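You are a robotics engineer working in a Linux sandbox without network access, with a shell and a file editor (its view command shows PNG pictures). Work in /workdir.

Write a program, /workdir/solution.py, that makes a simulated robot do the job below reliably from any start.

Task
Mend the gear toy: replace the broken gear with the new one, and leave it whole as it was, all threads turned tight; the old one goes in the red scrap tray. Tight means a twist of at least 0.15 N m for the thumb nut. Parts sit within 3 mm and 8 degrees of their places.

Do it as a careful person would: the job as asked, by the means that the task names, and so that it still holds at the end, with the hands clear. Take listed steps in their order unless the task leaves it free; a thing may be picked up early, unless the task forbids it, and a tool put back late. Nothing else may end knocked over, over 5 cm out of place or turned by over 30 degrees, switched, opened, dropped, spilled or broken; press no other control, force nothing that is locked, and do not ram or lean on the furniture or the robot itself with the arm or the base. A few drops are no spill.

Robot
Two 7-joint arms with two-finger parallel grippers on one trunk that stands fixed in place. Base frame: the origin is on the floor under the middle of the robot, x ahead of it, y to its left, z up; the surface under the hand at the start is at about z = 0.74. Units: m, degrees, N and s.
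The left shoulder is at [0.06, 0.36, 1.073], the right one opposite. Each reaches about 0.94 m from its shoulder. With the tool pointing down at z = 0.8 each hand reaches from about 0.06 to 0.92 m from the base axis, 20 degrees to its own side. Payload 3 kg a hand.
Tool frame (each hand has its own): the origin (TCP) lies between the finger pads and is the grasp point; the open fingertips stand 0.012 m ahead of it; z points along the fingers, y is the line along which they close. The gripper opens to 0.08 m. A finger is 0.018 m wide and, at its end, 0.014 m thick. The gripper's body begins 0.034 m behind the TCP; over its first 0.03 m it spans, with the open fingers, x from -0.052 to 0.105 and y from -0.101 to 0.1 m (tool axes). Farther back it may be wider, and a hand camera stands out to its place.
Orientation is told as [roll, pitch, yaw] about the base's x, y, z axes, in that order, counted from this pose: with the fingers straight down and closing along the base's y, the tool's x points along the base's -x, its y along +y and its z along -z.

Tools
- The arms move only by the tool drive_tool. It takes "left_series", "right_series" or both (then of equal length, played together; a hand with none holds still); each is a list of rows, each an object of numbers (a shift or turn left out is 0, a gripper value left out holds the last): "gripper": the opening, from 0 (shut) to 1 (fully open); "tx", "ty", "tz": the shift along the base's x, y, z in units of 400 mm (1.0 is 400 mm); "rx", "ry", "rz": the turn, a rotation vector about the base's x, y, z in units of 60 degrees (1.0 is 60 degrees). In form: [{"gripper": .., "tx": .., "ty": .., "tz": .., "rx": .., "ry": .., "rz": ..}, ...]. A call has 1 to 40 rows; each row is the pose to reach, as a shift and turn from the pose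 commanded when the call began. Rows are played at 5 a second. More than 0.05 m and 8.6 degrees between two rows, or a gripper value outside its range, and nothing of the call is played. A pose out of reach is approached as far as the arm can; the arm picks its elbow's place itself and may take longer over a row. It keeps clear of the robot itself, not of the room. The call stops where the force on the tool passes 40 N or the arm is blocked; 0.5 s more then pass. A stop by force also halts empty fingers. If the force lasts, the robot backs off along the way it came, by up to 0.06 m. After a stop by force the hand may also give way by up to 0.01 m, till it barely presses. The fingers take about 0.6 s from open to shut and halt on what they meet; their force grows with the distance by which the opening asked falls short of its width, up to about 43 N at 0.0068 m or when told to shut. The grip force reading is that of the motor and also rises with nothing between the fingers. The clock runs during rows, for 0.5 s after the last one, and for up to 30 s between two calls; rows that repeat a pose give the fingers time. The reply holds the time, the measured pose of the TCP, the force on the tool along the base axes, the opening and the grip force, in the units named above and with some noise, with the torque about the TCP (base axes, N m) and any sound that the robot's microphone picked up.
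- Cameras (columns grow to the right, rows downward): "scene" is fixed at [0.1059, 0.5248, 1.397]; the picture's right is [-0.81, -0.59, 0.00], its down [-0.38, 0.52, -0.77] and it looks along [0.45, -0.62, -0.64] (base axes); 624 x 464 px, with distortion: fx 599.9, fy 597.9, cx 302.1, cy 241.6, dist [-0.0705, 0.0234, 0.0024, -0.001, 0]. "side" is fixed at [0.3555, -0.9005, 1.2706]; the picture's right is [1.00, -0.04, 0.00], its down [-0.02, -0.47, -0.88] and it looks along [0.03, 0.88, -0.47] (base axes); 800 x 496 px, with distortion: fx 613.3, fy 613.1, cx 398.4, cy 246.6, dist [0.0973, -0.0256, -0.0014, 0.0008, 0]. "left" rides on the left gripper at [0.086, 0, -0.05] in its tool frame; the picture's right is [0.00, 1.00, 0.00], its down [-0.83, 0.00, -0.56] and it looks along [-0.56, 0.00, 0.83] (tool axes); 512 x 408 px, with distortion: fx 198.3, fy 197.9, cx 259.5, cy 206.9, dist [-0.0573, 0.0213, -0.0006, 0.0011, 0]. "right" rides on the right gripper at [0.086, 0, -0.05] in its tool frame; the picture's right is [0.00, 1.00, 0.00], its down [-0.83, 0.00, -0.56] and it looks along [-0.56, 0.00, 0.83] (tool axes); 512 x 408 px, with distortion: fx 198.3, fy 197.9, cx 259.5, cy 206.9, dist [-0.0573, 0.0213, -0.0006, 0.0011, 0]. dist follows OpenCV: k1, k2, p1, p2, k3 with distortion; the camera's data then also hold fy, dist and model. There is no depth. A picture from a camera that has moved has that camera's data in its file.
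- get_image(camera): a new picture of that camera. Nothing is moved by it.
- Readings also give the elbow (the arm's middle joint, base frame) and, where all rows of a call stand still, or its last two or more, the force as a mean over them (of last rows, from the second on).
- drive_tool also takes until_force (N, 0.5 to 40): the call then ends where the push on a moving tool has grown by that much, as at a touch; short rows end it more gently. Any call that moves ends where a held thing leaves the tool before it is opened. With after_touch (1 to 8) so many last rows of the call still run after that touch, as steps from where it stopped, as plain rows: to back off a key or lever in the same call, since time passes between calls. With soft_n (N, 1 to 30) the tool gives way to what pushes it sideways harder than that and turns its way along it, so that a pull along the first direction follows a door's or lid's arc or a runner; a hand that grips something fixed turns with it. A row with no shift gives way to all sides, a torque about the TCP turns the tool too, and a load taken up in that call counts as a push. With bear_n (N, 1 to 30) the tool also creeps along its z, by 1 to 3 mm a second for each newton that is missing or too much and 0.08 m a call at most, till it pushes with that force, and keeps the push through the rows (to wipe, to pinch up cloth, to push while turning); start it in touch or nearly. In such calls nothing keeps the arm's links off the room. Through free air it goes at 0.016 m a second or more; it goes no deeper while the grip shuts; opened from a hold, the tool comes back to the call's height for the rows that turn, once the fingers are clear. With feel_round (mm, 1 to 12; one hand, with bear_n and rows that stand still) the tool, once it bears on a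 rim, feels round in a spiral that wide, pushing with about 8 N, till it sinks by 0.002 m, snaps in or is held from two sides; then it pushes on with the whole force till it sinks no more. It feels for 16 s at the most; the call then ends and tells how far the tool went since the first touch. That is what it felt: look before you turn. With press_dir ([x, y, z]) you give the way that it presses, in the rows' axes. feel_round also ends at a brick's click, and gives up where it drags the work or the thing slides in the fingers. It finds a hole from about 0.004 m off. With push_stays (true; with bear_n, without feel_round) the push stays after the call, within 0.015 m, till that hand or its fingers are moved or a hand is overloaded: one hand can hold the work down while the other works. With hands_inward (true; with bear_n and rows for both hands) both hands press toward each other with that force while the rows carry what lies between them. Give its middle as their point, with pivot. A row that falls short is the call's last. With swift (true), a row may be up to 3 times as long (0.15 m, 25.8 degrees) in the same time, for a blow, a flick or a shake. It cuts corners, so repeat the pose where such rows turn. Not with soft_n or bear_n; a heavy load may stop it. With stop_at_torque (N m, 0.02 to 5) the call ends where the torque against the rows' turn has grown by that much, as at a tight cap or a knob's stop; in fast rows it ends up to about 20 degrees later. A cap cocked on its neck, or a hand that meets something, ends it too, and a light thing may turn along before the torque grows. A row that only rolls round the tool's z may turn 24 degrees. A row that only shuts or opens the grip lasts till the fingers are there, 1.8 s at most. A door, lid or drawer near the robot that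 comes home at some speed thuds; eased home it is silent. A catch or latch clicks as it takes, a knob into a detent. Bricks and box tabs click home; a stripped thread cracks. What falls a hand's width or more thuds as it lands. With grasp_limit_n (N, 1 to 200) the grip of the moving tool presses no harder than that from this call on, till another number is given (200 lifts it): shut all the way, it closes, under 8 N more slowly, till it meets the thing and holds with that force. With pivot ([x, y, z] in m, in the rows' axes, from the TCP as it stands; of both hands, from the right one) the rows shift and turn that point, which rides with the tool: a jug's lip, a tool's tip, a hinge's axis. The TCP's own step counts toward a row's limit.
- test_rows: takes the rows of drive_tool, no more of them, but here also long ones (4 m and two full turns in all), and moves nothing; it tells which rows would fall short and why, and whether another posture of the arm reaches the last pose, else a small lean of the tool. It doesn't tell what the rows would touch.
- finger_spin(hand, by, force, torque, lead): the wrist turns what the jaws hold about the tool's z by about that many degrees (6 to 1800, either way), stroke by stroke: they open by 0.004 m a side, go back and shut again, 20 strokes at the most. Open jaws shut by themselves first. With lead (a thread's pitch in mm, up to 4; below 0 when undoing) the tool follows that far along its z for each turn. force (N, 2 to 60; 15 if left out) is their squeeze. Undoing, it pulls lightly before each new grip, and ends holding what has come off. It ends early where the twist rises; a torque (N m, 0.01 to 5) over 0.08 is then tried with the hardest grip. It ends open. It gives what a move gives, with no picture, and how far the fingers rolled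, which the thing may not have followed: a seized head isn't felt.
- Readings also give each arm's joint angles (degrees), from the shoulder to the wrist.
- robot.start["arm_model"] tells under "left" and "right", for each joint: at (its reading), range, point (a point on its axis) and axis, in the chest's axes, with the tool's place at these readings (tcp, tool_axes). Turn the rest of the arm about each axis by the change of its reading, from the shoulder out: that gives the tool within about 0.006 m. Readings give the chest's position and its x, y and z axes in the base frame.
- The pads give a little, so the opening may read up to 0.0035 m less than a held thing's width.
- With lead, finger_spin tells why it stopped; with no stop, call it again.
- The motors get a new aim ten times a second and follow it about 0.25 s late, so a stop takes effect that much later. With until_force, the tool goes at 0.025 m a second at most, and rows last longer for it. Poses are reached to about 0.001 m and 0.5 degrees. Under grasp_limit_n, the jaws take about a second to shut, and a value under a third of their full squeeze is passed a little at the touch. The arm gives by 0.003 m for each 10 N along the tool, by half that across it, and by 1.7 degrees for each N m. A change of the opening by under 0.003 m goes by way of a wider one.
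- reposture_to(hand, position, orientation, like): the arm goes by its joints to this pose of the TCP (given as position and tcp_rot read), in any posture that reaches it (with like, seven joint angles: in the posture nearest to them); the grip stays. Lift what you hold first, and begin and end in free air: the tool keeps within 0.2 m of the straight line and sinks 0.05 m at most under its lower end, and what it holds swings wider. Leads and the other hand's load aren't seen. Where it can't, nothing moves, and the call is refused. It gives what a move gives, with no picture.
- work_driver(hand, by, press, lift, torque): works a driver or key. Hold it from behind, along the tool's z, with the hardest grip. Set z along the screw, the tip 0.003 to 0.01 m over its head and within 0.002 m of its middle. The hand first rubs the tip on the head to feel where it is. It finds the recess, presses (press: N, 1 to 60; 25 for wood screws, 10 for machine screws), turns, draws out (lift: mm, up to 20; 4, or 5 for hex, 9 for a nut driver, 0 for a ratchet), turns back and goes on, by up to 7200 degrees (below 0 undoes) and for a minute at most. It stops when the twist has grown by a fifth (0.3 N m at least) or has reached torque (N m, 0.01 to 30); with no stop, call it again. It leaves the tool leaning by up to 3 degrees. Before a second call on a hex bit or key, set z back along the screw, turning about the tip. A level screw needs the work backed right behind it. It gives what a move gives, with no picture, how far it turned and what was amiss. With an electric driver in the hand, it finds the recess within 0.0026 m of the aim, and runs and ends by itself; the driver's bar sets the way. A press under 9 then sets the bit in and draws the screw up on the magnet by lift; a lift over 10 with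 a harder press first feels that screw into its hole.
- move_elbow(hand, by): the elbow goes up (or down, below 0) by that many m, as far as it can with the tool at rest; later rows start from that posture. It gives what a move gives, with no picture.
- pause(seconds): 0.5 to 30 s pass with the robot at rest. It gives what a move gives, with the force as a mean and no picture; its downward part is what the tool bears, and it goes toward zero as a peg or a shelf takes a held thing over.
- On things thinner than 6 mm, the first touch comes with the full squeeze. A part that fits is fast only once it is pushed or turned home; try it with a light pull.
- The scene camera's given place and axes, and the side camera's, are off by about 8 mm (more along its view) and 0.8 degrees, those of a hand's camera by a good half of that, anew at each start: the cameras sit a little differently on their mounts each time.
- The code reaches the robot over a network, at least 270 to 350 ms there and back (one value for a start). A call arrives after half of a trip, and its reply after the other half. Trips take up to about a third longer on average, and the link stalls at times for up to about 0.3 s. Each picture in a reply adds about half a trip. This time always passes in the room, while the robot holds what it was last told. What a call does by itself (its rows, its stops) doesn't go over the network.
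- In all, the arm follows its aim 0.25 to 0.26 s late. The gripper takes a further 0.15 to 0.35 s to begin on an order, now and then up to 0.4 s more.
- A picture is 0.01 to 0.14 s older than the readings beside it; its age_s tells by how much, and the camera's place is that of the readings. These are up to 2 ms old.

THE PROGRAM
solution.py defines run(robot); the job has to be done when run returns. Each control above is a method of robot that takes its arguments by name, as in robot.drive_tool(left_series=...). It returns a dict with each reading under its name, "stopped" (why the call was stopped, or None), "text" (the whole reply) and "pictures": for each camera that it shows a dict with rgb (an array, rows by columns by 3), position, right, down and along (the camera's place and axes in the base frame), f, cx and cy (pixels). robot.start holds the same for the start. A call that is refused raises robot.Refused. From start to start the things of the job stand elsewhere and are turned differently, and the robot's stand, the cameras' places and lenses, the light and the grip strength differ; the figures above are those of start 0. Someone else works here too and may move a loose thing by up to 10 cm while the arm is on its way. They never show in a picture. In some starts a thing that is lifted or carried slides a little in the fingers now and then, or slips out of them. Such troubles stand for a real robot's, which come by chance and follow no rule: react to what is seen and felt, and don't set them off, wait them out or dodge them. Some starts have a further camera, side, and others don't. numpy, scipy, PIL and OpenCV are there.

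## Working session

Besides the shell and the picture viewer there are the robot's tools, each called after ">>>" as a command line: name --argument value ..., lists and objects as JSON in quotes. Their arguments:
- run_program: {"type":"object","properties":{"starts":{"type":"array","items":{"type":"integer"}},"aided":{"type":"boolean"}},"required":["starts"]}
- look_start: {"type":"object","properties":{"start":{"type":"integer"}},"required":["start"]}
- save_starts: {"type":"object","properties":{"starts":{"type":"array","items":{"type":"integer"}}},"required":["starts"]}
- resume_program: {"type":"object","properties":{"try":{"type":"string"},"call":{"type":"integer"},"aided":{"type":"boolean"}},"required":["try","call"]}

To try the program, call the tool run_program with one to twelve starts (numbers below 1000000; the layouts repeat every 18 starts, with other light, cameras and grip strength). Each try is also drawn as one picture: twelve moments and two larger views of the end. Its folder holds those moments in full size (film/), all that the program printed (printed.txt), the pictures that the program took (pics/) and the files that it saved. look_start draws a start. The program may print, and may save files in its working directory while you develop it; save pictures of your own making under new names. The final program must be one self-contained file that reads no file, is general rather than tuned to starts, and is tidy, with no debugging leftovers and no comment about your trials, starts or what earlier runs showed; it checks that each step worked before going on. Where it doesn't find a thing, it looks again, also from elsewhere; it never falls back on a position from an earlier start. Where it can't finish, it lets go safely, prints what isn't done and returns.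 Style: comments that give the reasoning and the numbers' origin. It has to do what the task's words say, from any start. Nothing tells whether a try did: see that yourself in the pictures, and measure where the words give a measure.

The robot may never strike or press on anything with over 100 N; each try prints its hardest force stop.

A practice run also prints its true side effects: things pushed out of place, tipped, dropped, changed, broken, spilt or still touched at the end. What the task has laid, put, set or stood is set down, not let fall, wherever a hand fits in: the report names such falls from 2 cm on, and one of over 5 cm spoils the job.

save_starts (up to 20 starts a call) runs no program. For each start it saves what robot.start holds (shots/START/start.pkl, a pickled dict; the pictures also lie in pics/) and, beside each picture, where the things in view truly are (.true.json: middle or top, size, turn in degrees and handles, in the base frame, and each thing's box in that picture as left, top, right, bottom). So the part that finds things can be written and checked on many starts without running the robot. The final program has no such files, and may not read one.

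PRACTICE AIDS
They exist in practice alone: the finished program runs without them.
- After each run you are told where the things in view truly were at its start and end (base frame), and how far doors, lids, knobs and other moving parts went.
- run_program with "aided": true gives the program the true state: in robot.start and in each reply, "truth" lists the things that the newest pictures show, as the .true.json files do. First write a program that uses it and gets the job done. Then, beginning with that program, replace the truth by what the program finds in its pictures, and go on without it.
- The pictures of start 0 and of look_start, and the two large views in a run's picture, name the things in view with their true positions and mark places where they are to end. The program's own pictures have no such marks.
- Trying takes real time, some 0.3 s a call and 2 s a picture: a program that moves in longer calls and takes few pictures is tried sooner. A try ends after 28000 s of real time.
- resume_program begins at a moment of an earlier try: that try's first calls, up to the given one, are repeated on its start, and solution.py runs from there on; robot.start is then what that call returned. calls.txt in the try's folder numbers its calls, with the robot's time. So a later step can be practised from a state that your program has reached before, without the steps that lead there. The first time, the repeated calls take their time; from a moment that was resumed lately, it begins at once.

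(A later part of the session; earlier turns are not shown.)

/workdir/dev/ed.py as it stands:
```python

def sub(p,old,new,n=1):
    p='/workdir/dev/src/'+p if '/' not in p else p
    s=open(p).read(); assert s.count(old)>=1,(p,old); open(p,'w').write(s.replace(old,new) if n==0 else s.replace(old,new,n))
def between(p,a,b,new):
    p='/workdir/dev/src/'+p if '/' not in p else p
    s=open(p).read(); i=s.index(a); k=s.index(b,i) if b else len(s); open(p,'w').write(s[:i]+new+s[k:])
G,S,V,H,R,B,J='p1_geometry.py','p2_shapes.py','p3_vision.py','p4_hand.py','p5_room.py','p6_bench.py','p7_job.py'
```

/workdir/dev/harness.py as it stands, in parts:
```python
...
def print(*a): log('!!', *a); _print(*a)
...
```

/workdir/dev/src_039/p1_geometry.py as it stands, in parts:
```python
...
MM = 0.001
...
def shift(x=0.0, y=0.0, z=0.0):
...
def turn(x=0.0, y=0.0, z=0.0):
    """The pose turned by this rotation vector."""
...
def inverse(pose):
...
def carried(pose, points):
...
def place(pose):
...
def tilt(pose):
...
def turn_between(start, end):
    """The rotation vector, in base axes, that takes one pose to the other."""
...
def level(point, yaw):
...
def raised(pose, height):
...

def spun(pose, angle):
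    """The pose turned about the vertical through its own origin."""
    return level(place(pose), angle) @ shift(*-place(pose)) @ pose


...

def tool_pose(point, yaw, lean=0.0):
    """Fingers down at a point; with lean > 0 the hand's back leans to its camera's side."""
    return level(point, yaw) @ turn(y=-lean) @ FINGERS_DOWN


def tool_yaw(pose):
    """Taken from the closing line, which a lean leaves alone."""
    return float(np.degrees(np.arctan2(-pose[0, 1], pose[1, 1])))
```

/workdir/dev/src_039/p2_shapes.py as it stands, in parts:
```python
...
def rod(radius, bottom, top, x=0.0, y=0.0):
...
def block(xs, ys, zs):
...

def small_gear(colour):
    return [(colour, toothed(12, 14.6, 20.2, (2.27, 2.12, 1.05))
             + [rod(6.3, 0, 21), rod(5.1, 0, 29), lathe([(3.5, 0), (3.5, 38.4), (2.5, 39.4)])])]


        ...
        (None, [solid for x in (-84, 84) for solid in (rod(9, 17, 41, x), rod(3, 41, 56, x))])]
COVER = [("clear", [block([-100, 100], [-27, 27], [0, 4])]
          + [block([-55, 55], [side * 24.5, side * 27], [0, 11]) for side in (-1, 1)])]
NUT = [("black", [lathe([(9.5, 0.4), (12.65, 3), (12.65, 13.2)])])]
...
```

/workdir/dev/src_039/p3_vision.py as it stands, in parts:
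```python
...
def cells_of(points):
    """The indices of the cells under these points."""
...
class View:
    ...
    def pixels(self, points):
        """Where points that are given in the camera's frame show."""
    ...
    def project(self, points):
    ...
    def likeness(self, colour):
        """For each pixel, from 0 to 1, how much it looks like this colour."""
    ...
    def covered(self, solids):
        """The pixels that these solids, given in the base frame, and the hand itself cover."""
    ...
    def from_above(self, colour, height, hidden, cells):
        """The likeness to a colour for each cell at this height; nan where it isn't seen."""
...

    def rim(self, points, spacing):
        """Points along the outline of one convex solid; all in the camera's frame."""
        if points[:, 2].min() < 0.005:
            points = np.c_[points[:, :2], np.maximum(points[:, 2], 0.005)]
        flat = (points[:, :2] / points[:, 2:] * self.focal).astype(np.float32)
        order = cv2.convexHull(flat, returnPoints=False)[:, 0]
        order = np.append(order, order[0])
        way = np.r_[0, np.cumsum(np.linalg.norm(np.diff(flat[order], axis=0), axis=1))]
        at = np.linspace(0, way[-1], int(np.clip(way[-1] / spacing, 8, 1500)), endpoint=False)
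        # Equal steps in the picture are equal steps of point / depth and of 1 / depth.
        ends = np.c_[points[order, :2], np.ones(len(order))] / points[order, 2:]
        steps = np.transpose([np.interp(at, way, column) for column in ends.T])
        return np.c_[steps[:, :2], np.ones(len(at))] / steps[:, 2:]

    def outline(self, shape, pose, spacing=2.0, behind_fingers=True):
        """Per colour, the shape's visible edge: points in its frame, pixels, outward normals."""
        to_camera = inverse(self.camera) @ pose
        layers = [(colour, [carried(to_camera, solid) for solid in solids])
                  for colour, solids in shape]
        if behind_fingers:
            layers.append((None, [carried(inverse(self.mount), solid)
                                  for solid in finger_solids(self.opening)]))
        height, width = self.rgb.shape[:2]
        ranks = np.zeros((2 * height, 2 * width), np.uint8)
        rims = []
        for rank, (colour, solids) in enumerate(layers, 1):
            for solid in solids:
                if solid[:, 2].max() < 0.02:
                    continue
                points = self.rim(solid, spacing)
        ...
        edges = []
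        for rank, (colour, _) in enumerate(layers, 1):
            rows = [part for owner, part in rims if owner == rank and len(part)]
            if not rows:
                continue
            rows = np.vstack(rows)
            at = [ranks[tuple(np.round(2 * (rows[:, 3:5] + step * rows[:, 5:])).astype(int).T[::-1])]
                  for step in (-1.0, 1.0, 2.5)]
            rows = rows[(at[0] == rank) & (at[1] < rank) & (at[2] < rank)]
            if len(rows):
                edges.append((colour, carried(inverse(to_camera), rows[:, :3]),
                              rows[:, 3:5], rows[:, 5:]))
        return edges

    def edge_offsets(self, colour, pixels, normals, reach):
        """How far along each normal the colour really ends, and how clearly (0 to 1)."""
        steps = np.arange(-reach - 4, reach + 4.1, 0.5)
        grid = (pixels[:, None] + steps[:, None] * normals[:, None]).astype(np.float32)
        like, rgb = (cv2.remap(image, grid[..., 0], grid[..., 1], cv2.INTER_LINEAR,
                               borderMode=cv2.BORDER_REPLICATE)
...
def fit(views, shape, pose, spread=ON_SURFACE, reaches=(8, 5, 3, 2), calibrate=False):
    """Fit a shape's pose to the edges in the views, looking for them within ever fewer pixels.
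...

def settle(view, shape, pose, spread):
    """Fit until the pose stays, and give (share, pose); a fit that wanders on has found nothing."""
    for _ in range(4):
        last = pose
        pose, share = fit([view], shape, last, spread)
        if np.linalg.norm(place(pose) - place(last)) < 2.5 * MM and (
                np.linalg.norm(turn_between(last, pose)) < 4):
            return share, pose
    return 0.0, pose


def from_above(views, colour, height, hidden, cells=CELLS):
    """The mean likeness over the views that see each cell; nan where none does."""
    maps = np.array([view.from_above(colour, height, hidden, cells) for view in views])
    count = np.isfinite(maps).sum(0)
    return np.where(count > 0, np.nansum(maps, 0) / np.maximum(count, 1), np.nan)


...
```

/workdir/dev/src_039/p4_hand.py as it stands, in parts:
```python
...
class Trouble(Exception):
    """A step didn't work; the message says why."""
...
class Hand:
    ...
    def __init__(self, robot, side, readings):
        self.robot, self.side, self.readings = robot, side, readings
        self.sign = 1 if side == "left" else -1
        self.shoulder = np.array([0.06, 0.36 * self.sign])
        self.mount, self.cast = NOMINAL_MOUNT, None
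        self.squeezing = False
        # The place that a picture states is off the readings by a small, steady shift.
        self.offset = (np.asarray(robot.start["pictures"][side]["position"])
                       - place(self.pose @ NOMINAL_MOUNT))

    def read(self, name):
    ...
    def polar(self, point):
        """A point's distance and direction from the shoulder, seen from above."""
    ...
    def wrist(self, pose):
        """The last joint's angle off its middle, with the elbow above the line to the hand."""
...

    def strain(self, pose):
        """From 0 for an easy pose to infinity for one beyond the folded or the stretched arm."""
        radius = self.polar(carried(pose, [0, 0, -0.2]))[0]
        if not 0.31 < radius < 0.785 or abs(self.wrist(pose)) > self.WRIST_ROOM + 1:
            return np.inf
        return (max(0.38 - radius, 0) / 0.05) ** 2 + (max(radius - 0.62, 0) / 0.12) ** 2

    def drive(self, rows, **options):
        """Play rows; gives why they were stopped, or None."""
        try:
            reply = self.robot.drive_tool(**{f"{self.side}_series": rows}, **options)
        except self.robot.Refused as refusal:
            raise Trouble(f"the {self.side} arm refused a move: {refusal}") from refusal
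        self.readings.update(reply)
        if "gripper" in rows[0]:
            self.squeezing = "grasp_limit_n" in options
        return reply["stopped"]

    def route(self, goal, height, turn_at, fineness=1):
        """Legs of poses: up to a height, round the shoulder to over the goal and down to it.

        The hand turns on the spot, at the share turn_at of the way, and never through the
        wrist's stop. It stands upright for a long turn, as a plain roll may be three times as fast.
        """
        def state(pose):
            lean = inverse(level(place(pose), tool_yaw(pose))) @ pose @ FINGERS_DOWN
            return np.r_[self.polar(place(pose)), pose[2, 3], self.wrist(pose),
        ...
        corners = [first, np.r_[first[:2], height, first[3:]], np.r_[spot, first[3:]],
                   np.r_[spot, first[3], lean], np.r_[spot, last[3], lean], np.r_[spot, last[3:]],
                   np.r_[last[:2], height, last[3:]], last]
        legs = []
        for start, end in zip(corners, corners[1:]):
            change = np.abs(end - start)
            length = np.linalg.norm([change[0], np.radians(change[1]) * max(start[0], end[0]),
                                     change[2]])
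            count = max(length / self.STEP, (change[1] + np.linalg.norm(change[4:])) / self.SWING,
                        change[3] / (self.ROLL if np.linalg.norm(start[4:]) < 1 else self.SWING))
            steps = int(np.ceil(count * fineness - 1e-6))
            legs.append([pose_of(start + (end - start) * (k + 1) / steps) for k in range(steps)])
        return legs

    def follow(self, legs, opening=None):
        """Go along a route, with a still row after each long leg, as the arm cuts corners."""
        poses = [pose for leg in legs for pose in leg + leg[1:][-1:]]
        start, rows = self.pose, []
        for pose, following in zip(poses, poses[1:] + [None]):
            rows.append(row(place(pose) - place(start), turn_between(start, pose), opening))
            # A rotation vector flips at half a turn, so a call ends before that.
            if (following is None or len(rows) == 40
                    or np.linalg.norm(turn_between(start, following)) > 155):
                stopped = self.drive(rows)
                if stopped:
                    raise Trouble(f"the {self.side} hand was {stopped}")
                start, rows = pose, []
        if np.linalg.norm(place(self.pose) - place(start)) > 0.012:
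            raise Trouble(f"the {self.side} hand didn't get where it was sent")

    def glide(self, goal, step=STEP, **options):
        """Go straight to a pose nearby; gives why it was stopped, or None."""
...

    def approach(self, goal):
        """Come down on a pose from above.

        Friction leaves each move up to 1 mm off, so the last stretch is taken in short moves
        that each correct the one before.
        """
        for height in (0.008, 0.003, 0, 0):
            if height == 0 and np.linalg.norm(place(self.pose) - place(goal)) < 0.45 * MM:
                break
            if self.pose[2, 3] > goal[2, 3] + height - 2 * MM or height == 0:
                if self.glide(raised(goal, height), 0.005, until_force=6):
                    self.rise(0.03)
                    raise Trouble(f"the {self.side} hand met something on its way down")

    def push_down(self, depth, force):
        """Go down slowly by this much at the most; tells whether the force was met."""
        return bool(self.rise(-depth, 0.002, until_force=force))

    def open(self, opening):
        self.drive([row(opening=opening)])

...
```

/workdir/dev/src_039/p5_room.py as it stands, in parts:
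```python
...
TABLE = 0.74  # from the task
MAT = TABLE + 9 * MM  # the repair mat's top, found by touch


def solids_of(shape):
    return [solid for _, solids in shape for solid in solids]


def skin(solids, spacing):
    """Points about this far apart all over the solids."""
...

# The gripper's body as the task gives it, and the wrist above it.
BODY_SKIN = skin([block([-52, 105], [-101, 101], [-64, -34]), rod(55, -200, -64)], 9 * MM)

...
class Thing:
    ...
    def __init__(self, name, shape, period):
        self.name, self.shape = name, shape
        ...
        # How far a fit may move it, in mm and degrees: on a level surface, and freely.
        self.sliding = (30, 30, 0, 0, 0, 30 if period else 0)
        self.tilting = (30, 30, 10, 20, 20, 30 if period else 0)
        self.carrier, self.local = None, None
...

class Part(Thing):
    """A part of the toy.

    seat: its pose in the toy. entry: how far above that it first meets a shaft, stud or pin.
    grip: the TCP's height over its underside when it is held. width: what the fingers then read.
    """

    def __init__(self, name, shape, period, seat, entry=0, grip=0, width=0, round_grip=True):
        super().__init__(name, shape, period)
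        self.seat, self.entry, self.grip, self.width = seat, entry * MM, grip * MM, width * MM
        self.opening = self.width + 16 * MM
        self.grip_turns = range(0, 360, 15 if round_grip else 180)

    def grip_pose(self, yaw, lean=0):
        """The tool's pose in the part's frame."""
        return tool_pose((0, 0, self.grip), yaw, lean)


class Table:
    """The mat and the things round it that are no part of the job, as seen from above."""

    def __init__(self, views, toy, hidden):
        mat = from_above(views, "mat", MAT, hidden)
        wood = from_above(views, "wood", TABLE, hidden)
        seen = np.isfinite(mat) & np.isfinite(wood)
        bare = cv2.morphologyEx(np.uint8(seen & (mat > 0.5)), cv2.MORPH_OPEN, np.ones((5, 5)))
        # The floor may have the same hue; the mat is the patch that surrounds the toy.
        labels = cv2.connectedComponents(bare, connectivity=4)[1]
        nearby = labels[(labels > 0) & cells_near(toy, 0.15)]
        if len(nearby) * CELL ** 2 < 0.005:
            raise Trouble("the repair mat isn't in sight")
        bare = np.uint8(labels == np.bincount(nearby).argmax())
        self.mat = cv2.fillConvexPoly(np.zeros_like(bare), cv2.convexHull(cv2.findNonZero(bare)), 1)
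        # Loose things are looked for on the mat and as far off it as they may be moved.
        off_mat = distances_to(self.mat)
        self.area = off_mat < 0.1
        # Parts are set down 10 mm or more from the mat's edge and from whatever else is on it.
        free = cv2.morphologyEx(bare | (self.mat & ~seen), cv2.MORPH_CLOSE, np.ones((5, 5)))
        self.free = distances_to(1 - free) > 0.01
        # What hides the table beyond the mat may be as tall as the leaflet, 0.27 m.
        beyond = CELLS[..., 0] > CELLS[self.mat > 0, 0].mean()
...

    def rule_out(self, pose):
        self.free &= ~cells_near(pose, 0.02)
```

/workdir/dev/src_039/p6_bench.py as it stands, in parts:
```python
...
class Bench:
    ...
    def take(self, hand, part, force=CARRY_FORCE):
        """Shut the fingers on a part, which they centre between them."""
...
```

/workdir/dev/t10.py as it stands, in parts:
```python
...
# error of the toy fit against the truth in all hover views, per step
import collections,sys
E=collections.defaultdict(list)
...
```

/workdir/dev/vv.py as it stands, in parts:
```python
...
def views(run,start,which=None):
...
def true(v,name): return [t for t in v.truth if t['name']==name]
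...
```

```bash
cd /workdir; cat > dev/e1.py <<'E'
exec(open('dev/ed.py').read())
sub(V,'''            rows = rows[(at[0] == rank) & (at[1] < rank) & (at[2] < rank)]
            if len(rows):
                edges.append((colour, carried(inverse(to_camera), rows[:, :3]),
                              rows[:, 3:5], rows[:, 5:]))
''','''            rows = rows[(at[0] == rank) & (at[1] < rank) & (at[2] < rank)]
            points = carried(inverse(to_camera), rows[:, :3])
            if colour == "green":
                # Seen at a grazing angle the base's sides look grey, so their feet are left out.
                brows = self.pixels(carried(to_camera, np.maximum(points, [-1, -1, 14 * MM])))
                side = ((rows[:, 3:5] - brows) * rows[:, 5:]).sum(1)
                plain = (side < 0.3) | (side > GRAZE)
                rows, points = rows[plain], points[plain]
            if len(rows):
                edges.append((colour, points, rows[:, 3:5], rows[:, 5:]))
''')
E
python3 dev/e1.py; for g in 4 7; do sed "s/^import collections,sys/import collections,sys; GRAZE=$g/" dev/t10.py > /tmp/t10_$g.py; (python3 /tmp/t10_$g.py > /tmp/o$g.txt &) ; done; sleep 30; paste /tmp/o4.txt /tmp/o7.txt
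```

```text
1 20 ok 20 rms [0.28 0.32 0.2 ] max [0.59 0.72 0.41]	1 20 ok 20 rms [0.31 0.33 0.2 ] max [0.65 0.72 0.44]
2 24 ok 24 rms [0.31 0.37 0.3 ] max [0.67 0.83 0.45]	2 24 ok 24 rms [0.27 0.38 0.3 ] max [0.67 0.86 0.48]
3 9 ok 9 rms [0.33 0.54 0.17] max [0.56 0.95 0.28]	3 9 ok 9 rms [0.3  0.55 0.18] max [0.46 0.97 0.28]
4 9 ok 9 rms [0.42 0.36 0.15] max [0.77 0.66 0.36]	4 9 ok 9 rms [0.45 0.36 0.15] max [0.77 0.66 0.34]
5 9 ok 9 rms [0.29 0.23 0.33] max [0.69 0.37 0.59]	5 9 ok 9 rms [0.29 0.23 0.33] max [0.69 0.37 0.59]
6 10 ok 10 rms [0.31 0.26 0.33] max [0.79 0.46 0.57]	6 10 ok 10 rms [0.31 0.26 0.33] max [0.79 0.46 0.57]
7 17 ok 17 rms [0.32 0.31 0.34] max [0.79 0.57 0.58]	7 17 ok 17 rms [0.32 0.31 0.34] max [0.79 0.57 0.58]
8 16 ok 16 rms [0.28 0.37 0.33] max [0.55 0.84 0.54]	8 16 ok 16 rms [0.28 0.37 0.33] max [0.55 0.84 0.54]
9 7 ok 7 rms [0.38 0.29 0.26] max [0.66 0.69 0.46]	9 7 ok 7 rms [0.36 0.32 0.25] max [0.66 0.75 0.46]
10 7 ok 7 rms [0.64 0.24 0.26] max [1.31 0.39 0.44]	10 7 ok 7 rms [0.63 0.25 0.27] max [1.31 0.39 0.47]
11 13 ok 13 rms [0.24 0.34 0.24] max [0.56 0.82 0.44]	11 13 ok 13 rms [0.24 0.34 0.24] max [0.56 0.82 0.44]
12 11 ok 11 rms [0.25 0.3  0.21] max [0.44 0.49 0.61]	12 11 ok 11 rms [0.25 0.3  0.21] max [0.44 0.49 0.61]
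```

```bash
cd /workdir; cat > dev/e2.py <<'E'
exec(open('dev/ed.py').read())
sub(V,'(side > GRAZE)','(side > 5)')
# ---- geometry / shapes
sub(G,'''def spun(pose, angle):''','''def backed(tool, distance):
    """A tool's pose drawn back along its fingers."""
    return tool @ shift(z=-distance)


def spun(pose, angle):''')
sub(G,'''def tool_pose(point''','''def alike(first, second, distance, angle):
    return (np.linalg.norm(place(first) - place(second)) < distance
            and np.linalg.norm(turn_between(first, second)) < angle)


def tool_pose(point''')
sub(G,'''    return float(np.degrees(np.arctan2(-pose[0, 1], pose[1, 1])))
''','''    return float(np.degrees(np.arctan2(-pose[0, 1], pose[1, 1])))


def tool_lean(pose):
    return float(np.degrees(np.arctan2(-pose[2, 0], -pose[2, 2])))
''')
sub(R,'''def solids_of(shape):
    return [solid for _, solids in shape for solid in solids]


''','')
sub(S,'''def small_gear(colour):''','''def solids_of(shape):
    return [solid for _, solids in shape for solid in solids]


def small_gear(colour):''')
sub(S,'''COVER = [("clear", [block([-100, 100], [-27, 27], [0, 4])]
          + [block([-55, 55], [side * 24.5, side * 27], [0, 11]) for side in (-1, 1)])]''',
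'''COVER = [("clear", [block([-100, 100], [-26.7, 26.7], [0, 4])]
          + [block([-55, 55], [side * 24.2, side * 26.7], [0, 11]) for side in (-1, 1)])]''')
# ---- vision
sub(V,'''    def rim(self, points, spacing):''','''    def overlap(self, shape, pose):
        """How many more of the pixels that a shape would cover have its colours than haven't."""
        to_camera = inverse(self.camera) @ pose
        solids = [(rank, carried(to_camera, solid))
                  for rank, (_, solids) in enumerate(shape, 1) for solid in solids]
        ranks = np.zeros(self.rgb.shape[:2], np.uint8)
        for rank, points in sorted(solids, key=lambda entry: -entry[1][:, 2].mean()):
            corners = np.round(np.clip(self.pixels(points), -2000, 2000) * 16).astype(np.int32)
            cv2.fillConvexPoly(ranks, cv2.convexHull(corners), rank, shift=4)
        return sum(float((self.likeness(colour)[ranks == rank] - 0.35).sum())
                   for rank, (colour, _) in enumerate(shape, 1))

    def rim(self, points, spacing):''')
sub(V,'''                  for colour, solids in shape]
        if behind_fingers:''','''                  for colour, solids in shape]
        if behind_fingers and len(shape) == 2 and False:
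            layers.reverse()
        if behind_fingers:''') if False else None
between(V,'def settle(','def from_above(views','''def settle(views, shape, pose, spread):
    """Fit until the pose stays, and give (share, pose); a fit that wanders on has found nothing."""
    for _ in range(4):
        last = pose
        pose, share = fit(views, shape, last, spread)
        if alike(last, pose, 2.5 * MM, 4):
            return share, pose
    return 0.0, pose


''')
s=open('dev/src/'+V).read().rstrip('\n')+'''


def tumbled_poses(views, shape, period, near, hidden, count=6):
    """Poses near a point, any way up, where a shape's colours match best in several views."""
    # Its middle is where the lines of sight to the middles of its colour patches meet.
    points = near + np.mgrid[-60:61:3, -60:61:3, -6:80:3].reshape(3, -1).T * MM
    agreement = np.ones(len(points))
    for view in views:
        like = np.max([view.likeness(colour) for colour, _ in shape], axis=0)
        like = cv2.GaussianBlur(like * ~view.covered(hidden), (0, 0), 12)
        pixels = np.clip(view.project(points)[:, ::-1], 0, np.array(like.shape) - 1)
        agreement *= like[tuple(np.round(pixels).astype(int).T)] + 0.02
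    hulls = [ConvexHull(solid) for solid in solids_of(shape)]
    middle = np.average([hull.points.mean(0) for hull in hulls], 0, [hull.area for hull in hulls])
    poses = [level(points[agreement.argmax()], towards) @ turn(y=angle) @ turn(z=spin)
             @ shift(*-middle)
             for angle in np.arange(0, 181, 22.5)
             for towards in np.linspace(0, 360, int(14 * np.sin(np.radians(angle))) + 1, False)
             for spin in np.arange(0, period or 1, 24)]
    return sorted(poses, key=lambda pose: -sum(view.overlap(shape, pose) for view in views))[:count]

'''
open('dev/src/'+V,'w').write(s+'\n')
# ---- hand
sub(H,'''        self.squeezing = False
''','''        self.squeezing = False
        self.failed = []  # poses that the hand couldn't get to
''')
between(H,'    def strain(self, pose):','    def drive(','''    def strain(self, pose):
        """From 0 for an easy pose to infinity for one that the arm can't take.

        The arm is taken to stand in the vertical plane through its shoulder and its wrist.
        The lengths of its links and the stop of its sixth joint are those of its arm_model.
        """
        hub = carried(pose, [0, 0, -0.207])
        radius, direction = self.polar(hub)
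        outwards, sideways, down = (turn(z=-direction) @ pose)[:3, 2] * [1, 1, -1]
        lean = np.arctan2(outwards, down)
        ahead, up = radius - 0.088 * np.cos(lean), hub[2] - 0.088 * np.sin(lean) - 1.073
        span = np.hypot(ahead, up)
        if not 0.235 < span < 0.705 or abs(self.wrist(pose)) > self.WRIST_ROOM + 1:
            return np.inf
        droop = np.arccos((0.393 ** 2 + span ** 2 - 0.327 ** 2) / (2 * 0.393 * span))
        sixth = 77.8 + np.degrees(np.arctan2(up, ahead) - droop - lean)
        if sixth < -30:
            return np.inf
        return ((max(0.3 - span, 0) / 0.05) ** 2 + (max(span - 0.54, 0) / 0.12) ** 2
                + (max(-10 - sixth, 0) / 12) ** 2 + (sideways / 0.5) ** 4
                + 30 * sum(alike(pose, failed, 0.06, 10) for failed in self.failed))

''')
sub(H,'''    def route(self, goal, height, turn_at, fineness=1):''','''    def route(self, goal, height, turn_at, step=STEP, fineness=1):''')
sub(H,'count = max(length / self.STEP,','count = max(length / step,')
sub(H,'''        if np.linalg.norm(place(self.pose) - place(start)) > 0.012:
''','''        if not alike(self.pose, start, 0.012, 6):
            self.failed.append(start)
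''')
between(H,'    def approach(self, goal):','    def push_down','''    def approach(self, goal):
        """Come to a pose along the fingers.

        Friction leaves each move up to 1 mm off, so the last stretch is taken in short moves
        that each correct the one before.
        """
        for distance in (0.008, 0.003, 0, 0):
            left = place(inverse(goal) @ self.pose)
            if np.linalg.norm(left) < 0.45 * MM:
                break
            if -left[2] > distance - 2 * MM or distance == 0:
                if self.glide(backed(goal, distance), 0.005, until_force=6):
                    self.failed.append(goal)
                    self.back_off(0.03)
                    raise Trouble(f"the {self.side} hand met something on its way down")

    def back_off(self, distance):
        self.glide(backed(self.pose, distance), 0.02)

''')
# ---- room
sub(R,'''# The gripper's body as the task gives it, and the wrist above it.
BODY_SKIN = skin([block([-52, 105], [-101, 101], [-64, -34]), rod(55, -200, -64)], 9 * MM)''',
'''# The gripper's body as the task gives it, with 3 mm to spare, and the wrist above it.
BODY_SKIN = skin([block([-55, 108], [-101, 101], [-64, -31]), rod(55, -200, -64)], 9 * MM)''')
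sub(R,'self.tilting = (30, 30, 10, 20, 20, 30 if period else 0)','self.tumbling = (30, 30, 30, 30, 30, 30 if period else 0)')
between(R,'class Part(Thing):','class Table:','''class Part(Thing):
    """A part of the toy.

    seat: its pose in the toy. entry: how far above that it first meets a shaft, stud or pin.
    grip: the TCP's height over its underside when it is held upright.
    """

    def __init__(self, name, shape, period, seat, entry=0, grip=30, round_grip=True):
        super().__init__(name, shape, period)
        self.seat, self.entry, self.grip = seat, entry * MM, grip * MM
        self.grip_turns = range(0, 360, 15 if round_grip else 180)
        self.width = np.ptp(self.between(self.grip_pose(0))[:, 1])  # in the grip last chosen

    @property
    def opening(self):
        return self.width + SLACK

    def grip_pose(self, yaw, lean=0):
        """The tool's pose in the part's frame."""
        return tool_pose((0, 0, self.grip), yaw, lean)

    def between(self, grip):
        """The points of the part that shutting fingers would meet, in the tool frame."""
        points = carried(inverse(grip), self.skin)
        x, _, z = points.T
        return points[(np.abs(x) < 0.0105 + 0.3 * np.maximum(-z - 0.004, 0)) & (z < 0.0125)]

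    def grips(self):
        """The ways to hold it, as the tool's pose in its frame and the width held.

        A part that lies tipped can also be held with the closing line level and square to its
        axis, wherever the pads meet it first, and then be swung upright about that line.
        """
        for grip in map(self.grip_pose, self.grip_turns):
            yield grip, np.ptp(self.between(grip)[:, 1])
        if tilt(self.pose) < 10:
            return
        yaw = np.degrees(np.arctan2(self.pose[2, 1], self.pose[2, 0]))
        for side, lean, height in itertools.product((-1, 1), range(-45, 26, 7),
                                                    np.arange(0.004, self.skin[:, 2].max(), 0.002)):
            grip = backed(tool_pose((0, 0, height), yaw + 90 + 90 * side,
                                    lean + side * tilt(self.pose)), PAD)
            x, y, z = self.between(grip).T
            met = y[np.hypot(x, z - PAD) < 0.005]
            if len(met) and np.ptp(y) < min(np.ptp(met) + 0.002, 0.06) and z.min() > -0.03:
                yield grip @ shift(y=(y.min() + y.max()) / 2), np.ptp(y)

    def stance(self, grip):
        """Its pose on a floor at height 0, as nearly upright as the hand lets a grip set it."""
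        lean = tool_lean(grip)
        for angle in np.arange(0, abs(lean) + 2, 2) * np.sign(lean):
            pose = turn(*angle * grip[:3, 1])
            pose = raised(pose, -carried(pose, self.skin)[:, 2].min() * bool(angle))
            if carried(pose @ grip, BODY_SKIN)[:, 2].min() > 0:
                break
        return pose


''')
sub(R,'''MAT = TABLE + 9 * MM  # the repair mat's top, found by touch
''','''MAT = TABLE + 9 * MM  # the repair mat's top, found by touch
PAD = 6 * MM  # the middles of the finger pads lie this far ahead of the TCP
SLACK = 16 * MM  # how much wider than a part the fingers open for it
''')
sub(R,'''        self.area = off_mat < 0.1
''','''        self.area = off_mat < 0.1
        self.heights = np.where(off_mat < 0.004, MAT, TABLE)
''')
sub(R,'''    def rule_out(self, pose):''','''    def below(self, points):
        """How far the lowest of the points is below the mat or the table."""
        return float((self.heights[cells_of(points)] - points[:, 2]).max())

    def rule_out(self, pose):''')
E
python3 dev/e2.py; python3 - <<'E'
import glob,json,numpy as np
for f in sorted(glob.glob('/workdir/shots/*/pics/*scene*.true.json'))[:1]: print(f, str(json.load(open(f)))[:600])
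print(len(glob.glob('/workdir/shots/*')), sorted(int(x.split('/')[-1]) for x in glob.glob('/workdir/shots/*')))
E
```

```text
/workdir/shots/0/pics/000_scene.true.json {'time_s': 0.0, 'things': [{'name': 'gear toy base', 'centre': [0.394, -0.068, 0.777], 'size': [0.21, 0.1, 0.056], 'yaw': -114.0, 'tilt': 0, 'foot_top_z': [0.749, 0.805], 'box': [303, 262, 454, 356]}, {'name': 'crank gear', 'centre': [0.411, -0.029, 0.788], 'size': [0.041, 0.041, 0.04], 'yaw': -99.0, 'tilt': 0, 'foot_top_z': [0.768, 0.808], 'box': [343, 300, 371, 320]}, {'name': 'flower gear', 'centre': [0.377, -0.106, 0.788], 'size': [0.041, 0.041, 0.04], 'yaw': -99.0, 'tilt': 0, 'foot_top_z': [0.768, 0.808], 'box': [389, 278, 416, 299]}, {'name': 'new gear', 'centre': [0.584, -0.402, 0.758],
18 [0, 1, 2, 3, 4, 5, 6, 7, 8, 9, 10, 11, 12, 13, 14, 15, 16, 17]
```

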